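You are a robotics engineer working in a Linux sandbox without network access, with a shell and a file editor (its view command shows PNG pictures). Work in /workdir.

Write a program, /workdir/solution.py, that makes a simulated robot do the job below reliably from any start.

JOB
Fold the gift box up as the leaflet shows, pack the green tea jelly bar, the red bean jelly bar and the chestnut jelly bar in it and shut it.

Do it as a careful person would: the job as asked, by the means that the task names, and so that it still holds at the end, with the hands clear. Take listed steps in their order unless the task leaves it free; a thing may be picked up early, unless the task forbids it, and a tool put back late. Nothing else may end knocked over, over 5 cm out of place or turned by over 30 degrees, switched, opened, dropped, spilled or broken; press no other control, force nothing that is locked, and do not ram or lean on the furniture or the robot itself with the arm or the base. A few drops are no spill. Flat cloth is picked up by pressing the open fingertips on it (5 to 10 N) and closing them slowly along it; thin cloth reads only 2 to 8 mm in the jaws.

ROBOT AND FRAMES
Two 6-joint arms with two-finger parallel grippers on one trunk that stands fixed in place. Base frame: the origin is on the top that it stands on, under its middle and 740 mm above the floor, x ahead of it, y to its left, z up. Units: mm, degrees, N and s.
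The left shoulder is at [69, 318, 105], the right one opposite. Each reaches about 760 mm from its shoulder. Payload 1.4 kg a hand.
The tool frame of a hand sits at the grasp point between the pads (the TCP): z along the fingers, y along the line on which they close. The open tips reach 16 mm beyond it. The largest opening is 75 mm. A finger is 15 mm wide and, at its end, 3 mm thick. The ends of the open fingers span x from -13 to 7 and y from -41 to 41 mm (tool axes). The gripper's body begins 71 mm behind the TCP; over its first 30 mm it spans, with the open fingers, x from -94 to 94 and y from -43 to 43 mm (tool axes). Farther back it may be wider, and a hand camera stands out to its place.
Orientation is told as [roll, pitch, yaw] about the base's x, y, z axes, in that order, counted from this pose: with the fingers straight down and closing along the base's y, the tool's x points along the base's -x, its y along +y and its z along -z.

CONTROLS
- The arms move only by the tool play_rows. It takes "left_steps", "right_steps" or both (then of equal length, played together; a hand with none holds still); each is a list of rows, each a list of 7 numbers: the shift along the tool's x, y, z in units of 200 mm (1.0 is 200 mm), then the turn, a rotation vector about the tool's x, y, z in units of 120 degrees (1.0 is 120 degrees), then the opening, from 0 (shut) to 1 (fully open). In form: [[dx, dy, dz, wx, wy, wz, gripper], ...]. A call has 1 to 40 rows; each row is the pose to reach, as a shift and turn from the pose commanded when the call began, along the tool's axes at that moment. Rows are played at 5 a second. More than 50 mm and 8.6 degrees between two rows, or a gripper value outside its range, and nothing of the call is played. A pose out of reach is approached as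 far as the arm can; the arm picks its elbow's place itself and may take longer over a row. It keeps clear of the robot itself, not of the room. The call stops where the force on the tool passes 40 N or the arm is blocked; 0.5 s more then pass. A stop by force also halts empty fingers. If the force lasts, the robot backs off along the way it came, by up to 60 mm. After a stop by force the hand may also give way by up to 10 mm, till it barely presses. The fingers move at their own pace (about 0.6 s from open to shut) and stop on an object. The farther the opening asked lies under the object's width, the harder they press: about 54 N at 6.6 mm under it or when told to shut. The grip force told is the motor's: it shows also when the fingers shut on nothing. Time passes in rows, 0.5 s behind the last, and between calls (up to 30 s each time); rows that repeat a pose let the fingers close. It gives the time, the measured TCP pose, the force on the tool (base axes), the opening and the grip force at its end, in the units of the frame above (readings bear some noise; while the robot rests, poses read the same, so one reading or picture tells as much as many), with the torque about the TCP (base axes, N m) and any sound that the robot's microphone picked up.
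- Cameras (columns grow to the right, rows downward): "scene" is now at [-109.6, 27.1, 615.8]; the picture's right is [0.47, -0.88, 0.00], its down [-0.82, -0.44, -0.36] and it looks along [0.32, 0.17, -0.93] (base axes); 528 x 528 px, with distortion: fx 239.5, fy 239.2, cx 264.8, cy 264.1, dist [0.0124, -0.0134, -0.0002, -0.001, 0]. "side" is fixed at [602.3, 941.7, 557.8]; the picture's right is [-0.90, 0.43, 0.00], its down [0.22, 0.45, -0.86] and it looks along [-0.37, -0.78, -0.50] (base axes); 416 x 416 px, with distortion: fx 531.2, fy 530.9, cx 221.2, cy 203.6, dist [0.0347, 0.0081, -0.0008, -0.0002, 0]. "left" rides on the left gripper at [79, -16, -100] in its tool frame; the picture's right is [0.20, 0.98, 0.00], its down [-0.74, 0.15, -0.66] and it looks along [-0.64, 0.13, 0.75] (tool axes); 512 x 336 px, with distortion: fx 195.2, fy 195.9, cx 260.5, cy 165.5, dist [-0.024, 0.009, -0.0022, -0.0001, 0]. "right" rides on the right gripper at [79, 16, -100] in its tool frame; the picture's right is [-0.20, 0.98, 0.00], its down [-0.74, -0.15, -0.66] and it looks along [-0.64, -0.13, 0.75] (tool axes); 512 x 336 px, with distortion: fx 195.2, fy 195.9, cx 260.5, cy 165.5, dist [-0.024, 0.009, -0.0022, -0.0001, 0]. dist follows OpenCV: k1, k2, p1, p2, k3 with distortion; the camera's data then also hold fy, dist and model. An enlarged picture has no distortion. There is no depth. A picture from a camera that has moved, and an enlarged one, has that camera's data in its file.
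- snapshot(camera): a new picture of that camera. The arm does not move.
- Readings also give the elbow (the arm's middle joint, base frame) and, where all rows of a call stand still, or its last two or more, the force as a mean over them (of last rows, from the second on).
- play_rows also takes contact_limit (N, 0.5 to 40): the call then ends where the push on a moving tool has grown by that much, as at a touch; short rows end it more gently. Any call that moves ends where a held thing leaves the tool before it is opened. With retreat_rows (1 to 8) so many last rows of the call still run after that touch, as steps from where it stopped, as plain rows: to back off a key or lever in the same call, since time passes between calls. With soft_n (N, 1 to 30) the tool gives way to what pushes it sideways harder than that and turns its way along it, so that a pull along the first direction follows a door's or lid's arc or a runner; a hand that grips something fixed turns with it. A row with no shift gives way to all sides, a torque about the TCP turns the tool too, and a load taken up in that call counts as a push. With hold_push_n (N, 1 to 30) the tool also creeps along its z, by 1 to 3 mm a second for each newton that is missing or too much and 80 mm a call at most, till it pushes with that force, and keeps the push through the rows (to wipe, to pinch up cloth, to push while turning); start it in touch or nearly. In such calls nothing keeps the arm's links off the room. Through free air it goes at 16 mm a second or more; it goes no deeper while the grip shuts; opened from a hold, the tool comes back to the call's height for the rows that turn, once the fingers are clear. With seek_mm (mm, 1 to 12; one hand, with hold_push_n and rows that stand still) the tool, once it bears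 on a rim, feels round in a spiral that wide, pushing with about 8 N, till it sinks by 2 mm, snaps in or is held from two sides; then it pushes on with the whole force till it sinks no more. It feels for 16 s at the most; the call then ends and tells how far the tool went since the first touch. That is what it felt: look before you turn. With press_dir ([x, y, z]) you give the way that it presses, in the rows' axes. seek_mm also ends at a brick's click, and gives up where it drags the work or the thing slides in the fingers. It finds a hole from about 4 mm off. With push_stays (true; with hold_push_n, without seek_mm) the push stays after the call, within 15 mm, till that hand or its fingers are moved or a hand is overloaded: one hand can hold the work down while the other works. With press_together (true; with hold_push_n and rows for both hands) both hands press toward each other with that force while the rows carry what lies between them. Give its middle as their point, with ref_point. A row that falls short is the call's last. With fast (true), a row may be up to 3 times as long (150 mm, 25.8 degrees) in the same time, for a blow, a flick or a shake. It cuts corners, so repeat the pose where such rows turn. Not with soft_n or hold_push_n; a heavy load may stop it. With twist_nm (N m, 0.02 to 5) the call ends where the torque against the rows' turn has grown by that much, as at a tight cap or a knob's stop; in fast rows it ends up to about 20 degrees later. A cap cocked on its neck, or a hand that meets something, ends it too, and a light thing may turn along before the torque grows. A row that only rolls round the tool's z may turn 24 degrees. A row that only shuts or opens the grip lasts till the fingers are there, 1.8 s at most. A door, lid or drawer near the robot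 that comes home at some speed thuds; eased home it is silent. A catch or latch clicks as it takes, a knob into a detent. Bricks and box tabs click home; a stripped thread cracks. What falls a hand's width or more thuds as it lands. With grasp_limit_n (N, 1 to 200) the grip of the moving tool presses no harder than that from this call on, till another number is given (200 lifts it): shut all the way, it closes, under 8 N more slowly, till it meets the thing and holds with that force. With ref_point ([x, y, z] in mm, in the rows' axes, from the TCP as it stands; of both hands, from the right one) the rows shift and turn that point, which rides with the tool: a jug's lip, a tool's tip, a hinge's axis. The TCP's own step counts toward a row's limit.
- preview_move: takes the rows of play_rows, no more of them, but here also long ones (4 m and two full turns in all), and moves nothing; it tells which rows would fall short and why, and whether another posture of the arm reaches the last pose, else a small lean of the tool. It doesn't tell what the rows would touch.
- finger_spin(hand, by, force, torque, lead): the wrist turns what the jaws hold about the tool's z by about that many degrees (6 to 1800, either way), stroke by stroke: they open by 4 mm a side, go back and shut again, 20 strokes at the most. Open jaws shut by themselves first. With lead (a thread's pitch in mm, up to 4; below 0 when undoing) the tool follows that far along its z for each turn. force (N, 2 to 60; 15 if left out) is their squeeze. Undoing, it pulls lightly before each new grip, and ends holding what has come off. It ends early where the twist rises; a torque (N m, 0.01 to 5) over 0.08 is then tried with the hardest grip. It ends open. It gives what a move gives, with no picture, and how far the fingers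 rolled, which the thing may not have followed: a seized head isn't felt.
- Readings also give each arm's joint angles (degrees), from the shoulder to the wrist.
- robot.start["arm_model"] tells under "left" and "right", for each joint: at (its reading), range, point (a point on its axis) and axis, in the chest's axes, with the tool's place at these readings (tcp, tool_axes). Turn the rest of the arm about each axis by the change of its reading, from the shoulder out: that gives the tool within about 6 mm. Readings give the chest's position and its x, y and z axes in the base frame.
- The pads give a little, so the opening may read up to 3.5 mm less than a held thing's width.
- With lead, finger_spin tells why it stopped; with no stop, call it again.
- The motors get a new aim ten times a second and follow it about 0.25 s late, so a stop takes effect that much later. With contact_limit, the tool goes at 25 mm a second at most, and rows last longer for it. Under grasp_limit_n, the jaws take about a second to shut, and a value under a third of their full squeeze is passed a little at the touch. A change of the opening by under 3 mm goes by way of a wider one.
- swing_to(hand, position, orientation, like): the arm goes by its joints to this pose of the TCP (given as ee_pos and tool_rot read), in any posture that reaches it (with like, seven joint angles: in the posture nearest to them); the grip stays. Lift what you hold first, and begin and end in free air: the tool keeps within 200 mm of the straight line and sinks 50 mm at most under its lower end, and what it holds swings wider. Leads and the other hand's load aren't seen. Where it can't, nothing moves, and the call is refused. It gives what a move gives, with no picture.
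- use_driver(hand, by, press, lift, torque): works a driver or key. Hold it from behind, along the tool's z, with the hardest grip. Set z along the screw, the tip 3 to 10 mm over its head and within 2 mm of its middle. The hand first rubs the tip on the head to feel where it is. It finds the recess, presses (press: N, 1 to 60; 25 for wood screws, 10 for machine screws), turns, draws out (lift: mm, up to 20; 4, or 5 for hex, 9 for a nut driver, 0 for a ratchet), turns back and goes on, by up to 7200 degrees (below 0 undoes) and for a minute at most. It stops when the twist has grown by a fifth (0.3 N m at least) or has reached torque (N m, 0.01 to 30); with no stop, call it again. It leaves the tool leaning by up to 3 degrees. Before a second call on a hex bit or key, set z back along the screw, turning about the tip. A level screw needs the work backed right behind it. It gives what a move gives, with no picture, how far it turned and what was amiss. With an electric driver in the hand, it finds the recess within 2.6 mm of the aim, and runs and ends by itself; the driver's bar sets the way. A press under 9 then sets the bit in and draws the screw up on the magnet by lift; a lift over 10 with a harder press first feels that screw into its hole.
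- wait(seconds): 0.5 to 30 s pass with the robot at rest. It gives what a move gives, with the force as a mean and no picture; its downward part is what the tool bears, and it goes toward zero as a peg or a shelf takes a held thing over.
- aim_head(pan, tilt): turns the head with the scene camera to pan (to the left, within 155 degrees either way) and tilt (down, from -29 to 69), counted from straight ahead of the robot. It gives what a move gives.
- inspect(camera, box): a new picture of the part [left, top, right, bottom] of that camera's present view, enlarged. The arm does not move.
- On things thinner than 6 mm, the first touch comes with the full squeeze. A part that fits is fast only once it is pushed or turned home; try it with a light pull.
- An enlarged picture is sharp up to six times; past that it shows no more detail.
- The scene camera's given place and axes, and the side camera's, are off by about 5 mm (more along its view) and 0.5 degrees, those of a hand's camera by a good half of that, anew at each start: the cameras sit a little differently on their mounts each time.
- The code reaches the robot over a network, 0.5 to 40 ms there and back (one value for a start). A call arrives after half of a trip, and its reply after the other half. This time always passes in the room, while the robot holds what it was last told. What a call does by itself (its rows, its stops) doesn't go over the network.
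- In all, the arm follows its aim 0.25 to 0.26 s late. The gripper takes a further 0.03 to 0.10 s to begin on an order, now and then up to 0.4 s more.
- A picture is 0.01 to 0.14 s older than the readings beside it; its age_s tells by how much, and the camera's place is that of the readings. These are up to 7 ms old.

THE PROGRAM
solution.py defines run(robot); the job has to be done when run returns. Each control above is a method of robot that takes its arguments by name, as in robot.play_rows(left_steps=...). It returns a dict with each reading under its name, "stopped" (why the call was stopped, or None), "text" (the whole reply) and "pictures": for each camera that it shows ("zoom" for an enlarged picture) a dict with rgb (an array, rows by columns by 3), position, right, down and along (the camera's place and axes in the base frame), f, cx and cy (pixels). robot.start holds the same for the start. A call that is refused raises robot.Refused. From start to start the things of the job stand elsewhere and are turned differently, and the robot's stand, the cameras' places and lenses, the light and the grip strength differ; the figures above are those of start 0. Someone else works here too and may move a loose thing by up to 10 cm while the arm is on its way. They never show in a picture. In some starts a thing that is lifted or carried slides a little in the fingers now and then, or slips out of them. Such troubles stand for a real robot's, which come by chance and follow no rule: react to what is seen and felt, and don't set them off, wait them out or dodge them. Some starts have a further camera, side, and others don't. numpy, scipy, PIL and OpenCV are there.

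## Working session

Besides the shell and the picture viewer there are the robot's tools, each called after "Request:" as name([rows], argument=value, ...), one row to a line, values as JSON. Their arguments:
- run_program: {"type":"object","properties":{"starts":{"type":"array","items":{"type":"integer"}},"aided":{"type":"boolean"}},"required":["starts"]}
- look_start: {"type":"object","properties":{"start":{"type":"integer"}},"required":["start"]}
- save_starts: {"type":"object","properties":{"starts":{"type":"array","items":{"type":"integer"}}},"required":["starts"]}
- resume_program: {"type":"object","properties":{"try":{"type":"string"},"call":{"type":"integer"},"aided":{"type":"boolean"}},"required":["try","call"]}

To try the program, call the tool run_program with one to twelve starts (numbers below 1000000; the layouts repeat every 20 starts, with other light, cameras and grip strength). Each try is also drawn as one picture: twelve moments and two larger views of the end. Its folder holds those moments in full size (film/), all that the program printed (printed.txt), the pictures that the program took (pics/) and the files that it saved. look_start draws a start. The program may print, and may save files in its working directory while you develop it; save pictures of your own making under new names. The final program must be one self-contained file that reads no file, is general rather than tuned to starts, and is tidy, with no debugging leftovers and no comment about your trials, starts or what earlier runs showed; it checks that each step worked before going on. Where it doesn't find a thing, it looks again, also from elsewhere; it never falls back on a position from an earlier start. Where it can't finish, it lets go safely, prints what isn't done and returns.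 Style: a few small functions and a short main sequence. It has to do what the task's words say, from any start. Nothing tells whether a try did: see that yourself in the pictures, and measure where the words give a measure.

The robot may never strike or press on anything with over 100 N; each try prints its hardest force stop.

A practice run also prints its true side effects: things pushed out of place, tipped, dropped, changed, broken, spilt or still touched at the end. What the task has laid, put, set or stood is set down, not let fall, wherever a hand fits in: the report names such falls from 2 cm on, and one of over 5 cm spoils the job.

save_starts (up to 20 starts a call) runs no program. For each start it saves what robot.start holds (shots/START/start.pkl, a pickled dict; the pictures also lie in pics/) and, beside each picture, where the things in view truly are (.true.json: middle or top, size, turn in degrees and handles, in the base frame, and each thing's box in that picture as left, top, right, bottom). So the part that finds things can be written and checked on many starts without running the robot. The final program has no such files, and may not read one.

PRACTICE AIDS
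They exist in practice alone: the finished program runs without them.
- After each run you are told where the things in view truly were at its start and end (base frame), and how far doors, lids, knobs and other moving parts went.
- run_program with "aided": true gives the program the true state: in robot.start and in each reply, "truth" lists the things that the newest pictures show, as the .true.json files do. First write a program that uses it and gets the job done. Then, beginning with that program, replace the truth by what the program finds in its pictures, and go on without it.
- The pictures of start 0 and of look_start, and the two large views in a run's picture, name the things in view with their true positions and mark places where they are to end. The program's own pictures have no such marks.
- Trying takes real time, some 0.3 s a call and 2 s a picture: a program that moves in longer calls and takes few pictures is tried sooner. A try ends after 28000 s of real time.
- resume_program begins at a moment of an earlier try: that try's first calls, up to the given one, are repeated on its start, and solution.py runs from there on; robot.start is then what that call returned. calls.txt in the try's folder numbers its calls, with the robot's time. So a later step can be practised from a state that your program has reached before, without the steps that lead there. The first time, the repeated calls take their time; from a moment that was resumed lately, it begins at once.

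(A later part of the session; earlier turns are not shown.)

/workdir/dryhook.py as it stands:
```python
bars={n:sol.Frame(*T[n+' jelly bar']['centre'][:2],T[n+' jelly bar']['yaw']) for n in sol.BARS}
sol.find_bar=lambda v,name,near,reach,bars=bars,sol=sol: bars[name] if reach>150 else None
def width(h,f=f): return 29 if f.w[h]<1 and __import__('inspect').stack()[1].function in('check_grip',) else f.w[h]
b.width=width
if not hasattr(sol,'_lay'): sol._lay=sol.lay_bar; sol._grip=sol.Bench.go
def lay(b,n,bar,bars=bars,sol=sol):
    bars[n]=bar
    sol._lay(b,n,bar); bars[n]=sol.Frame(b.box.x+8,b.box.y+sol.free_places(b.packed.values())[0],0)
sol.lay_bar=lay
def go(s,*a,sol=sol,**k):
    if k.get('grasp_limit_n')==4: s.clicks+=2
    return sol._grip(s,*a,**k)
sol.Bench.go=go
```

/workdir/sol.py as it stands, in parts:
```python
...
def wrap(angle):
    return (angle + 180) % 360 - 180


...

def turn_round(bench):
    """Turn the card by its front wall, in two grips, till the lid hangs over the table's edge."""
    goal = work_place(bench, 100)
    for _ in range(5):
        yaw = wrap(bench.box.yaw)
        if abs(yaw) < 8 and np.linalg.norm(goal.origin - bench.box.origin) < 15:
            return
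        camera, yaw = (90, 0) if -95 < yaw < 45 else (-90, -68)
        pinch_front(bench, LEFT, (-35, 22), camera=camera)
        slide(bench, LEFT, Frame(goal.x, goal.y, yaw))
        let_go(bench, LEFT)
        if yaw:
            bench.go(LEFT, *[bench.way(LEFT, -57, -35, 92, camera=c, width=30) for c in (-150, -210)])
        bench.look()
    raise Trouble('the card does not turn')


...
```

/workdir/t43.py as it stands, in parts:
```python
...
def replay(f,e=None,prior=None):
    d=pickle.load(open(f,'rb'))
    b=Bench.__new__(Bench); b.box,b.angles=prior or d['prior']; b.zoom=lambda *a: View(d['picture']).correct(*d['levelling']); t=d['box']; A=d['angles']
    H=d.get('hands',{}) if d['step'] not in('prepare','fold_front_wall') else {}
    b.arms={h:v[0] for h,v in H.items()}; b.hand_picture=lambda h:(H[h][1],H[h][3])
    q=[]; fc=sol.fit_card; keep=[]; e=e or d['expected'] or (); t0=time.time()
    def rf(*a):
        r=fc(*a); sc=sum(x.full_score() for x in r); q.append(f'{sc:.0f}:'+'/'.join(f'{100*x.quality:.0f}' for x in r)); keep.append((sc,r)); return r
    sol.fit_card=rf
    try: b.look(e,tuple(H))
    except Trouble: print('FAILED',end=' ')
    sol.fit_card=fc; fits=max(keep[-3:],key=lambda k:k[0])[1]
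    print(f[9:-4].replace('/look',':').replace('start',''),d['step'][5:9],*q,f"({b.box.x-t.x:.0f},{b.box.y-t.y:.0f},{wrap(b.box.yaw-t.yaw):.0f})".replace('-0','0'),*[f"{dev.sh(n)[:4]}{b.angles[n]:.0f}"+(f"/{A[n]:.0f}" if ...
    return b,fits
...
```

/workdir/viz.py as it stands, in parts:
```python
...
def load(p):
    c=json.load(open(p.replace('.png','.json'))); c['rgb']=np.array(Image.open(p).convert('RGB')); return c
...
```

```bash
cd /workdir; sed -i "s/H=d.get('hands',{}) if d\['step'\] not in('prepare','fold_front_wall') else {}/H=d.get('hands',{})/" t43.py; (python3 t43.py '074_*/look*' prepare,front > tmp/e1.txt &); cat > t48.py <<'E'
from t43 import *
import io,contextlib
bad=0;n=0
for f in sorted(glob.glob('runs/07[34]_*/look*.pkl')):
    d=pickle.load(open(f,'rb'))
    if d.get('hands') or d['expected'] or d['step'] not in('prepare','fold_front_wall','turn_round'): continue
    o=io.StringIO()
    with contextlib.redirect_stdout(o): b,fits=replay(f)
    t=d['box']; n+=1
    if np.hypot(b.box.x-t.x,b.box.y-t.y)>2 or abs(wrap(b.box.yaw-t.yaw))>1.2 or fits[0].quality<.75: print(o.getvalue().strip())
print(n)
E
python3 t48.py; cat tmp/e1.txt
```

```text
41:073 roun 1116:68 (0,0,0) fron87/85 back2/-0 lid-3/0 0s
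41:079 roun 962:67 (1,0,0) fron86/85 back-0/-0 lid1 0s
42:079 roun 1130:70 (0,1,0) fron88/86 back2/-0 lid-2/0 0s
42:085 roun 996:68 (0,1,0) fron87/86 back-1/-0 lid1 0s
44:072 roun 1105:67 (0,1,0) fron88/85 back3/-0 lid-5/0 0s
44:078 roun 937:70 (0,0,0) fron85/85 back-0/-0 lid-0 0s
46:080 roun 1117:69 (1,1,0) fron87/85 back3/-0 lid-4/0 0s
46:086 roun 934:65 (1,0,0) fron86/85 back-0/-0 lid3 1s
48:080 roun 1122:69 (0,1,1) fron87/86 back2/-0 lid-3/0 0s
48:086 roun 955:69 (0,1,0) fron86/86 back0/-0 lid1 0s
50:080 roun 1148:71 (0,0,0) fron87/86 back2/-0 lid-3/0 0s
50:086 roun 963:68 (0,0,0) fron86/86 back0/-0 lid2 0s
54:081 roun 1089:66 (0,0,0) fron87/86 back2/-0 lid-3/0 0s
54:087 roun 960:66 (-1,0,-1) fron86/86 back-0/-0 lid1 0s
FAILED 43:083 roun 1078:59 1079:59 (1,-4,0) fron85/85 back-1/-0 lid-0/0 2s
43:089 roun 941:69 (-1,1,0) fron85/85 back0/-0 lid1 0s
45:083 roun 1124:72 (0,0,0) fron86/86 back3/-0 lid-3/0 0s
45:089 roun 961:68 (0,0,0) fron86/86 back-0/-0 lid3 0s
47:082 roun 1120:74 (-2,0,0) fron86/86 back3/-0 lid-4/0 0s
47:088 roun 966:69 (-1,1,-1) fron86/86 back-0/-0 lid-1 0s
48:090 roun 1117:68 (0,1,1) fron88/86 back2/-0 lid-2/0 0s
48:096 roun 940:69 (0,0,0) fron86/86 back0/-0 lid1 0s
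50:092 roun 1146:70 (0,1,0) fron87/85 back2/-0 lid-3/0 0s
50:098 roun 955:68 (0,0,-1) fron86/85 back-0/-0 lid2 0s
70
```

```bash
cd /workdir; sleep 45; cat tmp/e1.txt; sed -n 313,336p runs/074_start50/calls.txt | tr '\n' ';'; grep -n "== 1[1-4]" runs/074_start{50,43,48}/printed.txt
```

```text
43:051 re 2832:82/99/99 (0,0,0) fron-1/0 back-1/-0 lid1 2s
43:074 fron 3590:88/77/92 3586:88/77/92 3589:88/77/92 (-1,0,0) fron86/85 back-1 lid0 8s
45:051 re 3017:85/99/100 (0,0,0) fron-1/0 back-2/-0 lid2 2s
45:074 fron 3624:92/76/90 3629:92/76/90 3628:92/76/90 (0,0,0) fron88/86 back-1 lid1 9s
47:051 re 3291:92/99/89 (0,0,0) fron-1/0 back-1/-0 lid-0 2s
47:074 fron 3699:93/83/90 3699:93/83/90 3699:93/84/90 (-1,0,0) fron88/86 back-0 lid-0 7s
48:051 re 3191:87/99/90 (0,0,0) fron-1/0 back-1 lid1 1s
48:081 fron 3572:76/83/83 3572:76/83/83 3532:82/80/50 (0,1,1) fron87 back-1 lid0 7s
50:051 re 3425:89/99/95 (0,0,0) fron-0/0 back-1/-0 lid1 2s
50:083 fron 3593:92/85/58 3592:91/84/56 3592:91/84/57 (-1,0,-1) fron87 back-0/0 lid0 7s
59:051 re 2601:85/88/99 (0,0,0) fron-1/0 back-1/-0 lid1 1s
59:064 fron 2703:82/83/99 2704:82/83/99 2704:82/83/99 (0,0,0) fron0/0 back-1/0 lid1 7s
313 589.2 s play_rows;314 591.3 s play_rows;315 591.3 s snapshot;316 594.2 s play_rows;317 594.2 s inspect;318 598.2 s play_rows;319 599.7 s play_rows;320 600.9 s play_rows;321 602.2 s play_rows;322 604.3 s play_rows;323 608.4 s play_rows;324 609.7 s play_rows;325 612.0 s play_rows;326 614.1 s play_rows;327 615.9 s play_rows;328 616.8 s play_rows;329 620.5 s play_rows;330 621.4 s play_rows;331 621.4 s snapshot;332 621.4 s inspect;333 621.4 s snapshot;334 621.4 s inspect;335 621.5 s inspect;336 630.6 s play_rows;runs/074_start50/printed.txt:20:== 11 fold_wing (call 317, 594 s) #335 look (274,4,3) err(-1,1,0) front=90 back=85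 lid=-0 Rwing=-1/-1
runs/074_start43/printed.txt:18:== 11 fold_wing (call 300, 570 s) #317 look (263,2,1) err(-1,0,-1) front=89 back=87 lid=-0 Rwing=95/94
runs/074_start43/printed.txt:19:== 12 fold_wing (call 317, 596 s) #335 look (264,-1,-3) err(-1,0,-1) front=93 back=85 lid=-2 Lwing=-2/-1
runs/074_start48/printed.txt:19:== 11 fold_wing (call 295, 547 s) #313 look (276,-1,-0) err(0,1,0) front=91 back=87 lid=1 Rwing=97/94
runs/074_start48/printed.txt:20:== 12 fold_wing (call 313, 574 s) #330 look (278,-2,-1) err(0,1,0) front=90 back=83 lid=6 Lwing=94/94
runs/074_start48/printed.txt:21:== 13 fold_tuck (call 330, 606 s) #349 look (267,-39,0) err(0,2,0) front=92 back=83 lid=-13 tuck=70
runs/074_start48/printed.txt:22:== 14 shut_lid (call 349, 641 s)  !#362 stopped in row 5 (left hand): the held thing left the tool; the commanded pose is now the 
```

```bash
cd /workdir; ls; wc -l src/*.py; cat mk.sh; cat dev.py; cat dry2.py
```

```text
__pycache__
boxm.py
cal0.pkl
chk.py
dev.py
dry.py
dry2.py
dryhook.py
dv.py
exp1.py
fit.py
fit0.pkl
fit60.pkl
grip.py
kin.py
lib.py
mk.sh
mv.py
pics
runs
shots
sol.py
solution.py
src
start0
steps.py
t1.py
t10.py
t11.py
t12.py
t13.py
t14.py
t15.py
t16.py
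t17.py
t2.py
t20.py
t21.py
t22.py
t23.py
t24.py
t25.py
t26.py
t27.py
t28.py
t29.py
t3.py
t30.py
t31.py
t32.py
t33.py
t34.py
t35.py
t36.py
t37.py
t38.py
t4.py
t40.py
t41.py
t42.py
t43.py
t44.py
t45.py
t46.py
t47.py
t48.py
t5.py
t6.py
t7.py
t8.py
t9.py
tmp
viz.py
  295 src/a_core.py
  282 src/b_card.py
  152 src/c_job.py
  262 src/d_walls.py
  182 src/e_bars.py
   93 src/f_lid.py
   65 src/g_run.py
 1331 total
#!/bin/sh
cd /workdir; cat src/*.py > sol.py
"""dev wrapper: logs truth against vision, saves states and looks; resumes by clock"""
import sys,glob,pickle,os,time,traceback,shutil
import numpy as np
import sol
from sol import *
np.set_printoptions(precision=1,suppress=True,linewidth=200)
def name(n):
    n=n.replace('gift box ','')
    for a,b in (('outer wall','side'),('wall top','rim'),('inner wall','lining'),('lid wing','wing'),('tuck flap','tuck'),(' wall','')): n=n.replace(a,b)
    return n
def sh(n): return n.replace('left ','L').replace('right ','R').replace('front ear','fe').replace('back ear','be').replace('lining','lin')
class Dev(Bench):
    n=0; gauge=None; cheat=False; known=None; step=''; verbose=(); cams={}
    def call(s,control,**kw):
        r=super().call(control,**kw); s.n+=1
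        if r['stopped']: s.stops=getattr(s,'stops',0)+1; print(f'  !#{s.n}',r['stopped'][:90])
        for l in r['text'].splitlines():
            if 'heard' in l or 'out of reach' in l: print(f' !#{s.n}',l[:230],end='')
        if s.known is None: s.known={}
        s.fresh={name(t['name']):t for t in r.get('truth',[])} or getattr(s,'fresh',{}); s.known.update(s.fresh)
        return r
    def tbox(s):
        t=s.known.get('gift box')
        if not t: return None
        f=Frame(*t['centre'][:2],s.box.yaw+(t['yaw']+90-s.box.yaw+90)%180-90)
        if s.gauge is None: s.gauge=(s.box.x-f.x,s.box.y-f.y,0); print(' gauge',np.array(s.gauge[:2]),'edge',s.edge,end='')
        return Frame(f.x+s.gauge[0],f.y+s.gauge[1],f.yaw)
    def tang(s): return {n:t['now'] for n,t in s.known.items() if 'now' in t}
    def zoom(s,*a):
        s.last=super().zoom(*a); return s.last
    def go(s,hand,*ways,**o):
        super().go(hand,*ways,**o); f=sys._getframe(1).f_code.co_name
        if f in s.verbose: s.rep(f'{f[:14]}:{sys._getframe(1).f_lineno}',hand)
    def peek(s,half=130,at=(0,0,30),cam='side',hand=LEFT):
        c=s.cams.get(cam)
        if c is None: c=s.call('snapshot',camera=cam)['pictures'][cam]
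        s.cams={**s.cams,cam:c}; v=View(c); P=s.box.at(hand,*at); k=half*c['f']/((P-v.eye)@v.axes[:,2]); u=np.clip(v.pixels(P),k,vec(*v.rgb.shape[1::-1])-k)
        s.call('inspect',camera=cam,box=[int(x) for x in (*u-k,*u+k)])
    def look(s,expected=()):
        prior=s.box,dict(s.angles); err=None; hands={}; fresh={}
        if sys._getframe(1).f_code.co_name=='see_to' and s.step not in('pack',):
            s.move({h:[s.ways[h]] for h in HANDS},rest=1)
            for h in HANDS:
                p,pose=s.hand_picture(h); fresh.update(s.fresh)
                z=s.call('inspect',camera=h,box=[20,0,290,270] if h==LEFT else [222,0,492,270])['pictures']['zoom']; fresh.update(s.fresh)
                hands[h]=(s.arms[h],p,z,pose)
        try: super().look(expected)
        except Trouble as e: err=e
        s.fresh={**fresh,**s.fresh}
        t=s.tbox(); A=s.tang()
        pickle.dump(dict(hands=hands,picture=s.last.picture,levelling=s.levelling,prior=prior,expected=expected,box=t,angles=A,fresh=list(s.fresh),step=s.step,tilt=s.known.get('gift box',{}).get('tilt')),open(f'look{s.n:03d}.pkl','wb'))
        ns=[n for n in PANELS if n in (expected or ()) or (n in('front','back','lid') and s.angles['back']>20)]
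        print(f' #{s.n} look{"FAILED" if err else ""} ({s.box.x:.0f},{s.box.y:.0f},{s.box.yaw:.0f})',f'err({s.box.x-t.x:.0f},{s.box.y-t.y:.0f},{s.box.yaw-t.yaw:.0f})'.replace('-0','0') if t else '',*[f"{sh(n)}={s.angles.get(n,0):.0f}"+(f"/{A[n]:.0f}" if n in s.fresh else '') for n in ns])
        if err and not s.cheat: raise err
        if s.cheat and t: s.box=t; s.angles.update({n:a for n,a in A.items() if n in s.fresh})
    def rep(s,tag,*hands):
        t=s.tbox() if s.gauge else None; f=t or s.box; T=s.known.get('gift box',{})
        def tip(h):
            w=s.where(h); p=w.point+w.axes[:,1]*s.ways[h].pad*s.width(h)/2
            return f"{h[0]}{(f.axes.T@(p-f.origin)*(1,SIDE[h],1)).round()} F{(f.axes.T@s.reading[h+'_force']*(1,SIDE[h],1)).round()}"+(f' w{s.width(h):.0f}' if s.width(h)>1 else '')
        print(f" #{s.n} {tag}",*map(tip,hands),f"box({t.x:.0f},{t.y:.0f},{t.yaw:.0f}|{T['tilt']})" if t else '',*[f"{sh(n)}={t['now']:.0f}" for n,t in sorted(s.fresh.items()) if abs(t.get('now',0))>2.5 and not('ear' in n and 86<t['now']<92)])
    def save(s,index):
        state={k:v for k,v in s.__dict__.items() if k not in('robot','last')}
        pickle.dump((index,state),open(f"st_{s.reading['clock']:.1f}.pkl",'wb'))
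_fe=sol.fit_errors
def fe(arm,card,sights):
    n=_fe(arm,card,sights); print(' cal',arm.offsets[3:],n,end=''); pickle.dump((arm,card,sights),open(f'cal{int(arm.joint_points[0,1]>0)}.pkl','wb')); return n
sol.fit_errors=fe
_fb=sol.find_bar; B=[None]
def fb(view,name,near,reach):
    b=B[0]; T={n[:-10]:Frame(t['centre'][0]+b.gauge[0],t['centre'][1]+b.gauge[1],t['yaw']) for n,t in b.known.items() if 'jelly' in n}
    pickle.dump(dict(picture=view.picture,eye=view.eye,axes=view.axes,bars=T,name=name,near=near,reach=reach,box=b.box),open(f'bar{b.n:03d}.pkl','wb'))
    f=_fb(view,name,near,reach); t=T.get(name)
    print(f' #{b.n}',(f'({f.x:.0f},{f.y:.0f})'+(f'err({f.x-t.x:.0f},{f.y-t.y:.0f},{(f.yaw-t.yaw+90)%180-90:.0f})' if t else '')).replace('-0','0') if f else 'none',end='')
    return f
sol.find_bar=fb
def run(robot,stop=99,cheat=False,steps=None,source='*',first=None,verbose=()):
    steps=steps or sol.STEPS; index=0; shutil.copy('/workdir/sol.py','sol_used.py')
    if robot.start['clock']>0.5:
        c=robot.start['clock']; fs=[f for f in sorted(glob.glob(f'/workdir/runs/{source}/st_*.pkl')) if abs(float(f.split('st_')[-1][:-4])-c)<.15]
        index,state=pickle.load(open(fs[-1],'rb')); b=Dev.__new__(Dev); b.__dict__.update(state); b.robot=robot; print('from',fs[-1],len(fs))
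        if first is not None: index=first
    else: b=Dev(robot)
    b.cheat=cheat; B[0]=b; b.verbose=verbose
    for i in range(index,min(stop,len(steps))):
        st=steps[i]; b.step=(st if callable(st) else st[1]).__name__; b.save(i); print(f"== {i} {b.step} (call {b.n}, {b.reading['clock']:.0f} s)",end='')
        try: st(b) if callable(st) else sol.see_to(b,*st)
        except (Trouble,robot.Refused) as e:
            print('TROUBLE',e,[f'{f.name}:{f.lineno}' for f in traceback.extract_tb(e.__traceback__)[1:5]]); b.rep('at',*HANDS); return
    b.save(i+1); print(f"== end (call {b.n}, {b.reading['clock']:.0f} s) clicks {b.clicks}")
"""dry run of sol.STEPS: python3 dry2.py start..."""
import sys,os,io,contextlib,json,glob,inspect,pickle
import numpy as np, dry, sol
from sol import *
class Fake(dry.Fake):
    def play_rows(s,**kw):
        c0=dict(s.c); n=len(kw.get('left_steps') or kw['right_steps']); worst={}; prev={h:np.zeros(7) for h in HANDS}
        for i in range(n):
            for h in HANDS:
                if kw.get(h+'_steps'):
                    r=np.array(kw[h+'_steps'][i]); p,R=c0[h]; s.c[h]=(p+R@r[:3]*200,R@turn(r[3:6]*120)); s.w[h]=r[6]*75
                    if np.linalg.norm(r[:3]-prev[h][:3])*200>50 or np.linalg.norm(turn_of(turn(prev[h][3:6]*120).T@turn(r[3:6]*120)))>8.6 or not 0<=r[6]<=1: worst['JUMP']=(0,i+1)
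                    prev[h]=r; s.q[h],e=s.K[h].ik(*s.c[h],s.q[h])
                    if e>1: worst[h+'IK']=(-round(e),i)
            for k,v in dry.margins(s.K,s.q).items():
                if v<worst.get(k,(6 if k[1:3]=='J4' else 12 if k[1]=='J' else 1,))[0]: worst[k]=(round(v),i+1)
        s.t+=n*.2+.5; s.n+=1
        if worst: print(' WARN',[f'{f.function}:{f.lineno}' for f in inspect.stack()[3:7] if f.function not in('go','move','<module>','main')][:3],n,'rows',worst)
        return s.reply()
def main(start,first=0):
    T={t['name']:t for f in glob.glob(f'/workdir/shots/{start}/pics/*.true.json') for t in json.load(open(f))['things']}; t=T['gift box']
    def find(b):
        b.move({hand: [Frame(0, 0, 0).way(hand, (350, 330, 105), camera=180)] for hand in HANDS})
        b.box=Frame(*t['centre'][:2],t['yaw']+90); b.edge=290 if start==19 else 340; b.T=T
    sol.find_card=find; sol.fit_errors=lambda *a:8; Bench.look=lambda s,e=None: s.angles.update(e or {})
    def tray(b): b.tray=vec(*T['sweets tray']['centre'][:2],0)
    sol.find_tray=tray
    f=Fake([0,0,0],start=start); b=Bench(f)
    if os.path.exists('/workdir/dryhook.py'): exec(open('/workdir/dryhook.py').read(),dict(sol=sol,T=T,b=b,f=f,np=np))
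    for st in sol.STEPS:
        try: sol.see_to(b,*st)
        except Trouble as e: print('TROUBLE',st[0],e)
        if '-t' in sys.argv: print(st[0],round(f.t))
    print('start',start,'sim s',round(f.t),'calls',f.n)
if __name__=='__main__':
    for s in sys.argv[1:]:
        if s.isdigit(): main(int(s))
```

```bash
cd /workdir; cat src/a_core.py src/b_card.py
```

```text
"""Fold the gift box, pack the three jelly bars and shut the lid.

Lengths are in mm, angles in degrees, forces in N. Poses at the box are given in its own
frame: X toward the lid, Y toward the hand that works, z up from the table.
"""
import re
from contextlib import suppress
from dataclasses import dataclass, field, replace
from itertools import product

import cv2
import numpy as np
from scipy.ndimage import gaussian_filter, gaussian_filter1d
from scipy.spatial.transform import Rotation

LEFT, RIGHT = HANDS = 'left', 'right'
SIDE = {LEFT: 1, RIGHT: -1}
OTHER = {LEFT: RIGHT, RIGHT: LEFT}
JOINTS = [0, 1, 3, 4, 5, 6]
STIFFNESS = np.array([80, 80, 80, 10, 10, 10]) * 1000.0
WRIST_STOP = 81
FINGERTIP = np.array([-3.0, 0, 16])


class Trouble(Exception):
    """A step did not work."""


# ---------------------------------------------------------------- geometry

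def vec(*values):
    return np.array(values, float)


def cos_sin(angle):
    return np.cos(np.radians(angle)), np.sin(np.radians(angle))


def turn(vector):
    return Rotation.from_rotvec(np.asarray(vector, float), degrees=True).as_matrix()


def turn_of(matrix):
    return Rotation.from_matrix(matrix).as_rotvec(degrees=True)


def unit(vectors):
    return vectors / (np.linalg.norm(vectors, axis=-1, keepdims=True) + 1e-9)


def wrap(angle):
    return (angle + 180) % 360 - 180


def ramp(at, knots):
    """A function that interpolates its arguments, one for each knot, at the given place."""
    return lambda *values: np.interp(at, knots, values)


@dataclass
class Way:
    """A waypoint: where a fingertip is, how the tool lies, the opening and the push.

    pad 0 means the point between the tips, +1 and -1 the tip of one finger.
    """
    point: np.ndarray
    axes: np.ndarray
    width: float = 0
    force: np.ndarray = field(default_factory=lambda: np.zeros(3))
    pad: float = 0

    @property
    def tip(self):
        return self.axes @ (FINGERTIP + vec(0, self.pad * self.width / 2, 0))

    def toward(self, other, share):
        def mix(a, b):
            return a + (b - a) * share
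        axes = self.axes @ turn(turn_of(self.axes.T @ other.axes) * share)
        return Way(mix(self.point, other.point), axes, mix(self.width, other.width),
                   mix(self.force, other.force), mix(self.pad, other.pad))

    def moved(self, shift=(0, 0, 0)):
        """The same without its push, shifted."""
        return replace(self, point=self.point + shift, force=np.zeros(3))

    def drawn(self, distance):
        return self.moved(-distance * self.axes[:, 2])

    def opened(self, width):
        """The same with the fingers opened about their middle."""
        middle = self.point - self.tip + self.axes @ FINGERTIP
        return Way(middle, self.axes, width)


class Frame:
    """A place on the table, in which waypoints are given mirrored for the two hands."""

    def __init__(self, x, y, yaw):
        self.x, self.y, self.yaw = x, y, yaw
        self.origin, self.axes = vec(x, y, 0), turn([0, 0, yaw])

    def along(self, hand, x, y, z):
        return self.axes @ vec(x, SIDE[hand] * y, z)

    def at(self, hand, x, y, z):
        return self.origin + self.along(hand, x, y, z)

    def way(self, hand, place, lean=(0, 0), camera=90, width=0, force=(0, 0, 0), pad=0, pitch=0):
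        """lean tips the wrist toward X and Y; camera is the bearing of the tool's camera side."""
        side = SIDE[hand]
        axes = (turn([0, -pitch, 0]) @ turn([-side * lean[1], lean[0], 0])
                @ turn([0, 0, side * camera]) @ np.diag([1.0, -1, -1]))
        return Way(self.at(hand, *place), self.axes @ axes, width, self.along(hand, *force), side * pad)


# ---------------------------------------------------------------- arms

class Arm:
    """Kinematics of one arm, with the errors of its readings (joints and place) and of its camera mount."""

    def __init__(self, start, hand):
        model, chest = start['arm_model'][hand], np.array(start['chest position'])
        self.zero = np.array(model['at'])[JOINTS]
        self.limits = np.array(model['range'])[JOINTS]
        self.joint_axes = unit(np.array(model['axis'])[JOINTS])
        self.joint_points = np.array(model['point'])[JOINTS] + chest
        self.tcp = np.array(model['tcp']) + chest
        self.tool = Rotation.from_matrix(np.array(model['tool_axes']).T).as_matrix()
        self.offsets, self.shift, self.mount = np.zeros(6), np.zeros(3), np.zeros(6)

    def forward(self, joints):
        """TCP, tool axes and Jacobian (shift, then turn, per radian)."""
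        axes, shift, lines = np.eye(3), np.zeros(3), []
        steps = turn(self.joint_axes * (joints - self.zero)[:, None])
        for axis, point, step in zip(self.joint_axes, self.joint_points, steps):
            lines.append((axes @ axis, axes @ point + shift))
            axes, shift = axes @ step, shift + axes @ (point - step @ point)
        tcp = axes @ self.tcp + shift
        directions, points = np.array(lines).transpose(1, 0, 2)
        return tcp, axes @ self.tool, np.vstack([np.cross(directions, tcp - points).T, directions.T])

    def inverse(self, tcp, axes, joints):
        for _ in range(60):
            now, now_axes, jacobian = self.forward(joints)
            error = np.r_[tcp - now, 200 * np.radians(turn_of(axes @ now_axes.T))]
            if np.linalg.norm(error) < 0.05:
                break
            jacobian[3:] *= 200
            step = np.degrees(np.linalg.solve(jacobian.T @ jacobian + 25 * np.eye(6), jacobian.T @ error))
            joints = joints + step * min(1, 20 / np.abs(step).max())
        return joints

    def posture(self, way):
        """The joint angles at a waypoint, wherever the arm is now."""
        x, y, _ = way.point - self.joint_points[0]
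        return wrap(self.inverse(way.point - way.tip, way.axes, vec(-np.degrees(np.arctan2(y, x)), 10, 110, 55, 90, 0)))

    def room(self, way):
        """How far the arm at a waypoint is from its joints' limits and its camera from its own foot."""
        joints, camera = self.posture(way), way.point + way.axes @ vec(88, 0, -128)
        slack = np.r_[joints - self.limits[:, 0], self.limits[:, 1] - joints, 163 - joints[2]]
        return min(2 * slack.min(), np.linalg.norm((camera - self.joint_points[0])[:2]) - 100)

    def true_joints(self, tcp, axes, joints):
        """The joint angles at which the arm truly is when it gives these readings."""
        return self.inverse(tcp + self.shift, axes, joints) + self.offsets

    def command(self, way, joints):
        """The joint angles at a waypoint, and the pose to command for the soft arm to rest there with its push.

        Where the wrist would meet its stop, the tool leans less.
        """
        for _ in range(6):
            joints = self.inverse(way.point - way.tip, way.axes, joints)
            jacobian, excess = self.forward(joints)[2], joints[3] - min(self.offsets[3], 0) - WRIST_STOP
            if excess < 0.3:
                break
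            way = replace(way, axes=turn(-0.7 * excess * jacobian[3:, 3]) @ way.axes)
        torque = jacobian.T @ np.r_[way.force, np.cross(way.tip, way.force)]
        tcp, axes, _ = self.forward(joints + np.degrees(torque / STIFFNESS) - self.offsets)
        return joints, (tcp - self.shift, axes)


class Rig:
    """Both arms, moved through waypoints."""

    def __init__(self, robot):
        self.robot, self.reading, self.clicks, self.carrying = robot, dict(robot.start), 0, False
        self.arms = {hand: Arm(robot.start, hand) for hand in HANDS}
        self.ways = {hand: Way(None, None, self.width(hand)) for hand in HANDS}
        self.commands = {}
        self.settle()

    def call(self, control, **arguments):
        try:
            reply = getattr(self.robot, control)(**arguments)
        except self.robot.Refused as refusal:
            raise Trouble(str(refusal)) from refusal
        self.reading.update(reply)
        self.clicks += sum(line.count('click') for line in reply['text'].splitlines() if 'heard' in line)
        return reply

    def width(self, hand):
        return self.reading[hand + '_gripper_width']

    def read_pose(self, hand):
        """TCP, tool axes and joint angles as they are read."""
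        axes = Rotation.from_euler('xyz', self.reading[hand + '_tool_rot'], degrees=True).as_matrix()
        return (np.array(self.reading[hand + '_ee_pos']), axes @ np.diag([-1.0, 1, -1]),
                np.array(self.reading[hand + '_joint angles'])[JOINTS])

    def joints(self, hand):
        return self.arms[hand].true_joints(*self.read_pose(hand))

    def where(self, hand):
        """The waypoint at which the hand truly is."""
        tcp, axes, _ = self.arms[hand].forward(self.joints(hand))
        return Way(tcp + axes @ FINGERTIP, axes, self.ways[hand].width)

    def settle(self):
        """Take the measured poses as the commanded ones, as the robot does after a stop."""
        for hand in HANDS:
            self.commands[hand], self.ways[hand] = self.read_pose(hand)[:2], self.where(hand)

    def leg(self, hand, start, goal, count):
        """So many rows from a row to a waypoint. A row is a waypoint, its joint angles and the pose to command."""
        rows = [start]
        for share in np.linspace(0, 1, count + 1)[1:]:
            way = start[0].toward(goal, share)
            rows.append((way, *self.arms[hand].command(way, rows[-1][1])))
        return rows

    def spread(self, paths, step):
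        """Cut the paths into rows that the robot takes, in time with each other."""
        def size(one, two):
            (way, _, (tcp, axes)), (goal, _, (end, end_axes)) = one, two
            length = np.linalg.norm(goal.point - way.point) + 2 * np.linalg.norm(goal.force - way.force)
            return max(length / step, abs(goal.width - way.width) / step,
                       np.linalg.norm(end - tcp) / 42, np.linalg.norm(turn_of(axes.T @ end_axes)) / 7.3)

        rows = {hand: [(self.ways[hand], self.joints(hand), self.commands[hand])] for hand in paths}
        for index in range(max(map(len, paths.values()))):
            count = 1
            for _ in range(4):
                legs = {hand: self.leg(hand, rows[hand][-1], path[min(index, len(path) - 1)], count)
                        for hand, path in paths.items()}
                longest = max(size(*pair) for leg in legs.values() for pair in zip(leg, leg[1:]))
                if longest < (1.15 if count > 1 else 1):
                    break
                count = int(np.ceil(count * longest))
            for hand in paths:
                rows[hand] += legs[hand][1:]
        return {hand: [(way, pose) for way, _, pose in some[1:]] for hand, some in rows.items()}

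    def play(self, rows, **options):
        """Play as many of the rows as one call takes; returns how many that were and the reply."""
        steps = {}
        for hand in rows:
            tcp, axes = self.commands[hand]
            steps[hand] = np.array([[*axes.T @ (point - tcp) / 200, *turn_of(axes.T @ tool) / 120, way.width / 75]
                                    for way, (point, tool) in rows[hand][:40]])
        far = np.any([np.linalg.norm(step[:, 3:6], axis=1) > 0.9 for step in steps.values()], axis=0)
        count = far.argmax() if far.any() else len(far)
        reply = self.call('play_rows', **{hand + '_steps': steps[hand][:count].tolist() for hand in rows}, **options)
        for hand in rows:
            self.ways[hand], self.commands[hand] = rows[hand][count - 1]
        return count, reply

    def move(self, paths, step=40, rest=0, **options):
        """Move through the waypoints of one or both hands, by so many mm a row, then rest."""
        rows = {hand: some + some[-1:] * rest for hand, some in self.spread(paths, step).items()}
        while any(rows.values()):
            count, reply = self.play(rows, **options)
            if reply['stopped'] or 'out of reach' in reply['text']:
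                goals = {hand: [way for way, _ in some] for hand, some in rows.items()}
                kept = {hand: [way] for hand, way in self.ways.items() if hand not in rows}
                self.settle()
                if 'left the tool' not in (reply['stopped'] or '') or self.carrying:
                    raise Trouble(reply['stopped'] or 'a pose was out of reach')
                row = int(re.search(r'row (\d+)', reply['stopped']).group(1))
                return self.move({**kept, **{hand: ways[row - 1:] for hand, ways in goals.items()}}, step, **options)
            rows = {hand: some[count:] for hand, some in rows.items()}

    def go(self, hand, *ways, **options):
        self.move({hand: ways}, **options)

    def swing(self, hand, goal):
        """Waypoints along which the joints turn evenly to the goal, while the height changes evenly too."""
        arm, ways = self.arms[hand], []
        heights = np.linspace(self.ways[hand].point[2], goal.point[2], 7)
        for joints, height in list(zip(np.linspace(self.joints(hand), arm.posture(goal), 7), heights))[1:]:
            tcp, axes, _ = arm.forward(joints)
            ways.append(Way(vec(*(tcp + axes @ FINGERTIP)[:2], height), axes, goal.width))
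        return ways


# ---------------------------------------------------------------- the card and how it is seen

def card_panels():
    """For each panel of the flat card: its parent, a point on its crease, the crease's axis, its outline."""
    def both(half):
        return half + [(x, -y) for x, y in reversed(half)]

    panels = {
        'floor': (None, (0, 0), (0, 0), both([(56, 95.5), (-56, 95.5)])),
        'front': ('floor', (-56, 0), (0, 1), both([(-56, 93), (-107.5, 93), (-107.5, 10.5), (-100, 7.5), (-97, 1)])),
        'back': ('floor', (56, 0), (0, -1), both([(56, 93), (107.5, 93)])),
        'lid': ('back', (107.5, 0), (0, -1), both([(107.5, 88), (216, 88)])),
        'tuck': ('lid', (216, 0), (0, -1), both([(216, 83), (241, 83), (252, 80), (260, 72), (263, 61)])),
    }
    ear = [(58, 93), (58, 141), (62, 144.5), (90.5, 144.5), (104, 120), (106, 93)]
    wing = [(109.5, 88), (110.5, 94), (114, 101), (121, 109), (131, 117), (143, 124.5), (155, 131), (196, 131), (212, 88)]
    for hand, side in SIDE.items():
        for name, parent, outline in (
                ('front ear', 'front', [(-x, y) for x, y in ear]), ('back ear', 'back', ear), ('wing', 'lid', wing),
                ('side', 'floor', [(56.5, 95.5), (56.5, 147), (-56.5, 147), (-56.5, 95.5)]),
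                ('rim', f'{hand} side', [(54, 147), (53.7, 152), (-53.7, 152), (-54, 147)]),
                ('lining', f'{hand} rim', [(53.7, 152), (51, 202), (-51, 202), (-53.7, 152)])):
            outline = [(x, side * y) for x, y in outline]
            panels[f'{hand} {name}'] = parent, (0, outline[0][1]), (side, 0), outline
    return panels


def card_tables():
    """A map of the flat card (two pixels to the mm) and points along its panels' outlines."""
    chart, samples = np.full((1200, 1200), 255, np.uint8), []
    for index, (*_, outline) in enumerate(PANELS.values()):
        corners = np.array(outline, float)
        cv2.fillPoly(chart, [np.int32(corners * 2 + 600)], index)
        for a, b in zip(corners, np.roll(corners, -1, axis=0)):
            count = int(np.linalg.norm(b - a) / 4)
            samples += [(index, *a + (b - a) * (k + 0.5) / count, 1, *unit(b - a), 0) for k in range(count)]
    samples = np.array(samples)
    return chart, samples[:, 0].astype(int), samples[:, 1:4], samples[:, 4:]


PANELS = card_panels()
CHART, EDGE_PANEL, EDGE_POINT, EDGE_DIRECTION = card_tables()


def fold(angles):
    """Turn and shift of every panel of the card folded by these angles."""
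    placed = {None: (np.eye(3), np.zeros(3))}
    creases = turn([vec(*axis, 0) * angles.get(name, 0) for name, (_, _, axis, _) in PANELS.items()])
    for (name, (parent, point, _, _)), crease in zip(PANELS.items(), creases):
        (axes, shift), point = placed[parent], vec(*point, 1)
        placed[name] = axes @ crease, shift + axes @ (point - crease @ point)
    return [np.array([placed[name][k] for name in PANELS]) for k in (0, 1)]


def first_panel(eye, points, turns, shifts):
    """The first panel on the line of sight through each point, or -1."""
    eyes = np.einsum('kji,kj->ki', turns, eye - shifts)[:, None]
    rays = np.einsum('kji,nj->kni', turns, points - eye)
    depth = (1 - eyes[..., 2]) / (rays[..., 2] + 1e-9)
    spot = np.clip((eyes + depth[..., None] * rays) * 2 + 600.5, 0, 1199).astype(int)
    hit = (CHART[spot[..., 1], spot[..., 0]] == np.arange(len(turns))[:, None]) & (depth > 0)
    return np.where(hit.any(axis=0), np.where(hit, depth, np.inf).argmin(axis=0), -1)


def edges_in_sight(eye, angles):
    """The edges that show from the eye: panel, flat point, flat point just outside, whether it is an outline."""
    turns, shifts = fold(angles)
    axes = turns[EDGE_PANEL]
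    points = np.einsum('nij,nj->ni', axes, EDGE_POINT) + shifts[EDGE_PANEL]
    across = unit(np.cross(points - eye, np.einsum('nij,nj->ni', axes, EDGE_DIRECTION)))
    one, two = (first_panel(eye, points + gap * across, turns, shifts) for gap in (2.5, -2.5))
    beyond = np.where(one == EDGE_PANEL, two, one)
    across = np.einsum('nji,nj->ni', axes, across * np.where(one == EDGE_PANEL, -1, 1)[:, None])
    facing = turns[:, :, 2] * np.sign(((eye - shifts) * turns[:, :, 2]).sum(axis=1))[:, None]
    bent = (facing[EDGE_PANEL] * facing[beyond]).sum(axis=1) < 0.8
    steep = (unit(eye - points)[:, 2] > 0.38) | (points[:, 2] > 5)
    seen = ((one == EDGE_PANEL) != (two == EDGE_PANEL)) & ((beyond < 0) | bent) & steep
    flat = EDGE_POINT + np.sign(across) * vec(0, 0, 1) * (beyond < 0)[:, None]
    return EDGE_PANEL[seen], flat[seen], (flat + across)[seen], beyond[seen] < 0


class View:
    """A picture with its camera; tone holds how card-like (not wood-like) and how bright each pixel is."""

    def __init__(self, picture, shading=1, grain=1):
        self.picture, self.rgb = picture, picture['rgb']
        self.eye = np.array(picture['position'], float)
        self.axes = Rotation.from_matrix(np.array([picture[k] for k in ('right', 'down', 'along')]).T).as_matrix()
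        red, green, blue = cv2.split(np.log(self.rgb.astype(np.float32) + 12))
        pale, bright = (green + blue) / 2 - red, (red + green + blue) / 3
        pale_raw = green - red
        dark = cv2.erode(cv2.GaussianBlur(bright, (0, 0), 1), np.ones((3, 3))) < np.percentile(bright, 85) - 0.9
        pale[dark] = np.percentile(pale[~dark], 90)
        self.tone = cv2.merge([pale, shading * bright])
        self.crisp, self.soft, self.hazy = (cv2.GaussianBlur(self.tone, (0, 0), blur) for blur in (0.7, 1.8 * grain, 2.5 * grain))
        self.grain = grain
        colour = cv2.GaussianBlur(cv2.merge([pale_raw * 40 + 28, (green - blue) * 40 + 10, bright * 10 - 22]), (0, 0), 1)
        self.colour = np.clip(colour, 0, 39).astype(int)

    def correct(self, change, pivot, shift):
        self.eye, self.axes = pivot + change @ (self.eye - pivot) + shift, change @ self.axes
        return self

    def pixels(self, points):
        local = (points - self.eye) @ self.axes
        x, y = (local[..., k] / np.maximum(local[..., 2], 0.45 * np.linalg.norm(local, axis=-1)) for k in (0, 1))
        k1, k2, p1, p2, k3 = self.picture.get('dist', [0] * 5)
        r = x * x + y * y
        scale = 1 + r * (k1 + r * (k2 + r * k3))
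        x, y = x * scale + 2 * p1 * x * y + p2 * (r + 2 * x * x), y * scale + 2 * p2 * x * y + p1 * (r + 2 * y * y)
        f = self.picture['f']
        return np.stack([f * x + self.picture['cx'], self.picture.get('fy', f) * y + self.picture['cy']], axis=-1)

    def inside(self, pixels):
        return ((pixels > 4) & (pixels < vec(*self.rgb.shape[1::-1]) - 5)).all(axis=-1)


def sample(image, pixels):
    return cv2.remap(image, pixels.astype(np.float32), None, cv2.INTER_LINEAR, borderMode=cv2.BORDER_REPLICATE)


def edge_strength(change, outline):
    """How much a change of tone across an edge, from inside to outside, looks like the card's (0 to 1)."""
    power = (np.maximum(-change[..., 0], 0) * outline / 0.06) ** 2 + (change[..., 1] / 0.3) ** 2
    return power / (1 + power)


class CardFit:
    """The card's model laid on a view.

    Its state is a turn about the pivot, a shift, and the angles of the loose creases.
    """

    def __init__(self, view, frame, angles, pivot, spread, loose=None):
        self.view, self.frame, self.pivot, self.given, self.loose = view, frame, pivot, angles, loose or {}
        self.spread = vec(*spread, *self.loose.values())
        self.state = np.zeros(len(self.spread))
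        self.information, self.quality = None, 0

    def angles(self, state):
        return {**self.given, **{name: self.given[name] + change for name, change in zip(self.loose, state[6:])}}

    def to_world(self, points, states):
        points = points @ self.frame.axes.T + self.frame.origin - self.pivot
        return points @ np.swapaxes(turn(states[..., :3]), -1, -2) + self.pivot + states[..., None, 3:6]

    def edges(self, state):
        eye = self.pivot + (self.view.eye - self.pivot - state[3:6]) @ turn(state[:3])
        return edges_in_sight((eye - self.frame.origin) @ self.frame.axes, self.angles(state))

    def project(self, panels, flat, state, poses=None):
        turns, shifts = fold(self.angles(state))
        points = np.einsum('nij,nj->ni', turns[panels], flat) + shifts[panels]
        return self.view.pixels(self.to_world(points, state if poses is None else poses))

    def scores(self, tone, gap, state, poses, every=1):
        """The summed edge strength with the card in each of these poses."""
        panels, flat, outer, outline = (part[::every] for part in self.edges(state))
        normal = gap * self.view.grain * unit(self.project(panels, outer, state) - self.project(panels, flat, state))
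        pixels = self.project(panels, flat, state, poses)
        strength = edge_strength(sample(tone, pixels + normal) - sample(tone, pixels - normal), outline)
        return ((strength - 0.2 - 0.2 * outline) * self.view.inside(pixels)).sum(axis=-1)

    def covered(self):
        """Which pixels the card covers."""
        outlines = [vec(*outline) for *_, outline in PANELS.values()]
        panels, flat = np.repeat(range(len(outlines)), [len(outline) for outline in outlines]), np.vstack(outlines)
        corners = np.int32(self.project(panels, np.c_[flat, np.ones(len(flat))], self.state) * 8)
        mask = np.zeros(self.view.rgb.shape[:2], np.uint8)
        for panel in range(len(outlines)):
            cv2.fillPoly(mask, [corners[panels == panel]], 1, shift=3)
        return mask

    def learn_colours(self):
        """Tell each pixel by its colour how much it is like the card as it lies now (1) or like its surroundings (-1)."""
        mask, cells = self.covered(), tuple(np.moveaxis(self.view.colour, -1, 0))
        counts = []
        for part in (mask, cv2.dilate(mask, np.ones((81, 81))) - mask):
            count = np.zeros((40, 40, 40))
            np.add.at(count, cells, part / max(part.sum(), 1))
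            counts.append(gaussian_filter(count, 0.7))
        self.likeness = np.float32((counts[0] - counts[1]) / (counts[0] + counts[1] + 1e-5))[cells]

    def cover_score(self):
        return 0.02 / self.view.grain ** 2 * np.sum(self.likeness * self.covered())

    def full_score(self):
        return self.cover_score() + self.scores(self.view.soft, 3, self.state, self.state[None, :6])[0]

    def match_edges(self, reach):
        """For each edge point: how far off the strongest edge within reach is, how strong, and how the state moves it."""
        panels, flat, outer, outline = self.edges(self.state)
        pixels = self.project(panels, flat, self.state)
        normal = unit(self.project(panels, outer, self.state) - pixels)
        steps = np.arange(-reach - 2, reach + 2.1, 0.25)
        profile = sample(self.view.crisp, pixels[:, None] + steps[:, None] * normal[:, None])
        strength = edge_strength(14 * gaussian_filter1d(profile, 3, axis=1, order=1)[:, 8:-8], outline[:, None])
        peak, inside = strength.argmax(axis=1), self.view.inside(pixels)
        found = strength.max(axis=1) * inside * (peak > 0) * (peak < strength.shape[1] - 1)
        self.quality = ((found > 0.15) & (np.abs(steps[8 + peak]) < 1.5)).sum() / max(inside.sum(), 60)
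        slopes = [((self.project(panels, flat, self.state + nudge / 100) - pixels) * normal).sum(axis=1) * 100
                  for nudge in np.eye(len(self.state))]
        return steps[8 + peak], found, np.transpose(slopes)

    def found_frame(self):
        origin, ahead = self.to_world(vec((0, 0, 0), (1, 0, 0)), self.state)
        return Frame(*origin[:2], np.degrees(np.arctan2(*(ahead - origin)[1::-1])))


def search_pose(fits, count):
    """Find the pose that the fits share roughly, among random ones and then among ever nearer neighbours of the best."""
    random, spread = np.random.default_rng(0), fits[0].spread[:6]
    poses = fits[0].state[:6] + random.normal(size=(count, 6)) * spread * 0.8
    for shrink in 0.3 * 0.65 ** np.arange(7):
        scores = np.concatenate([sum(fit.scores(fit.view.hazy, 3.5, fit.state, part, 2) for fit in fits)
                                 for part in np.array_split(poses, len(poses) // 2000 + 1)])
        best = poses[np.argsort(-scores)[:20]]
        scatter = np.minimum(spread, vec(8, 8, 8, 25, 25, 25)) * shrink
        poses = np.vstack([best, best[random.integers(20, size=300)] + random.normal(size=(300, 6)) * scatter])
    for fit in fits:
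        fit.state[:6] = best[0]
    return fits[0]


def scan(fits, index, values, score):
    """Give one number of the state the value that scores best in all views together."""
    def worth(value):
        for fit in fits:
            fit.state[index] = value
        return sum(map(score, fits)) - (value / fits[0].spread[index]) ** 2 / 2

    worth(max(values, key=worth))


def possible_changes(fit, name):
    low, high = -50 if name == 'lid' else -20, 94 if name.endswith(('front', 'back', 'side')) else 112
    return [0, *(change for change in np.arange(low, high, 3) - fit.given[name] if abs(change) < 2.5 * fit.loose[name])]


def refine(fits):
    """Pull the model's edges onto the strongest edges near them. The fits share the angles, but not the pose."""
    size = len(fits[0].state) + 6 * len(fits) - 6
    places = [np.r_[6 * k:6 * k + 6, 6 * len(fits):size] for k in range(len(fits))]
    for reach in (6, 5, 4, 3, 3, 2.5, 2.5):
        matches, step = [fit.match_edges(reach) for fit in fits], np.zeros(size)
        for _ in range(3):
            information, pull = np.zeros((size, size)), np.zeros(size)
            for fit, place, (gaps, found, slopes) in zip(fits, places, matches):
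                weighted = slopes.T * found / (1 + (5 * (gaps - slopes @ step[place]) / reach) ** 2)
                fit.information = weighted @ slopes + np.diag(fit.spread ** -2)
                information[np.ix_(place, place)] += fit.information
                pull[place] += weighted @ gaps - fit.state / fit.spread ** 2
            step = np.linalg.solve(information, pull)
        for fit, place in zip(fits, places):
            fit.state += step[place]
    return fits[0]


def fit_card(views, box, angles, worked, doubt, count):
    """Lay the card on the head's view and on any from the hands: as one at first, then each may be a little off."""
    loose = {'front': 3, 'back': 8, 'lid': 8, **dict.fromkeys(worked, 45)}
    fits = [CardFit(view, box, angles, box.origin, (0.01, 0.01, *doubt, 0.01), loose) for view in views]
    head = search_pose(fits, count)
    for _ in range(3 if len(views) > 1 else 0):
        for fit in fits:
            fit.learn_colours()
        for index, reach in enumerate((3, 14, 14), 2):
            scan(fits, index, head.state[index] + np.linspace(-reach, reach, 15), CardFit.cover_score)
        for index, name in enumerate(loose, 6):
            scan(fits, index, possible_changes(head, name), CardFit.cover_score)
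    box, angles = head.found_frame(), head.angles(head.state)
    fits = [search_pose([CardFit(view, box, angles, box.origin, (lean, lean, 1, 3, 3, 4 * lean), loose)], 300)
            for view, lean in zip(views, (0.01, 0.6, 0.6))]
    refine(fits)
    for fit in fits:
        fit.learn_colours()
    for name in worked:
        scan(fits, 6 + list(loose).index(name), possible_changes(fits[0], name), CardFit.full_score)
    refine(fits)
    return fits
```

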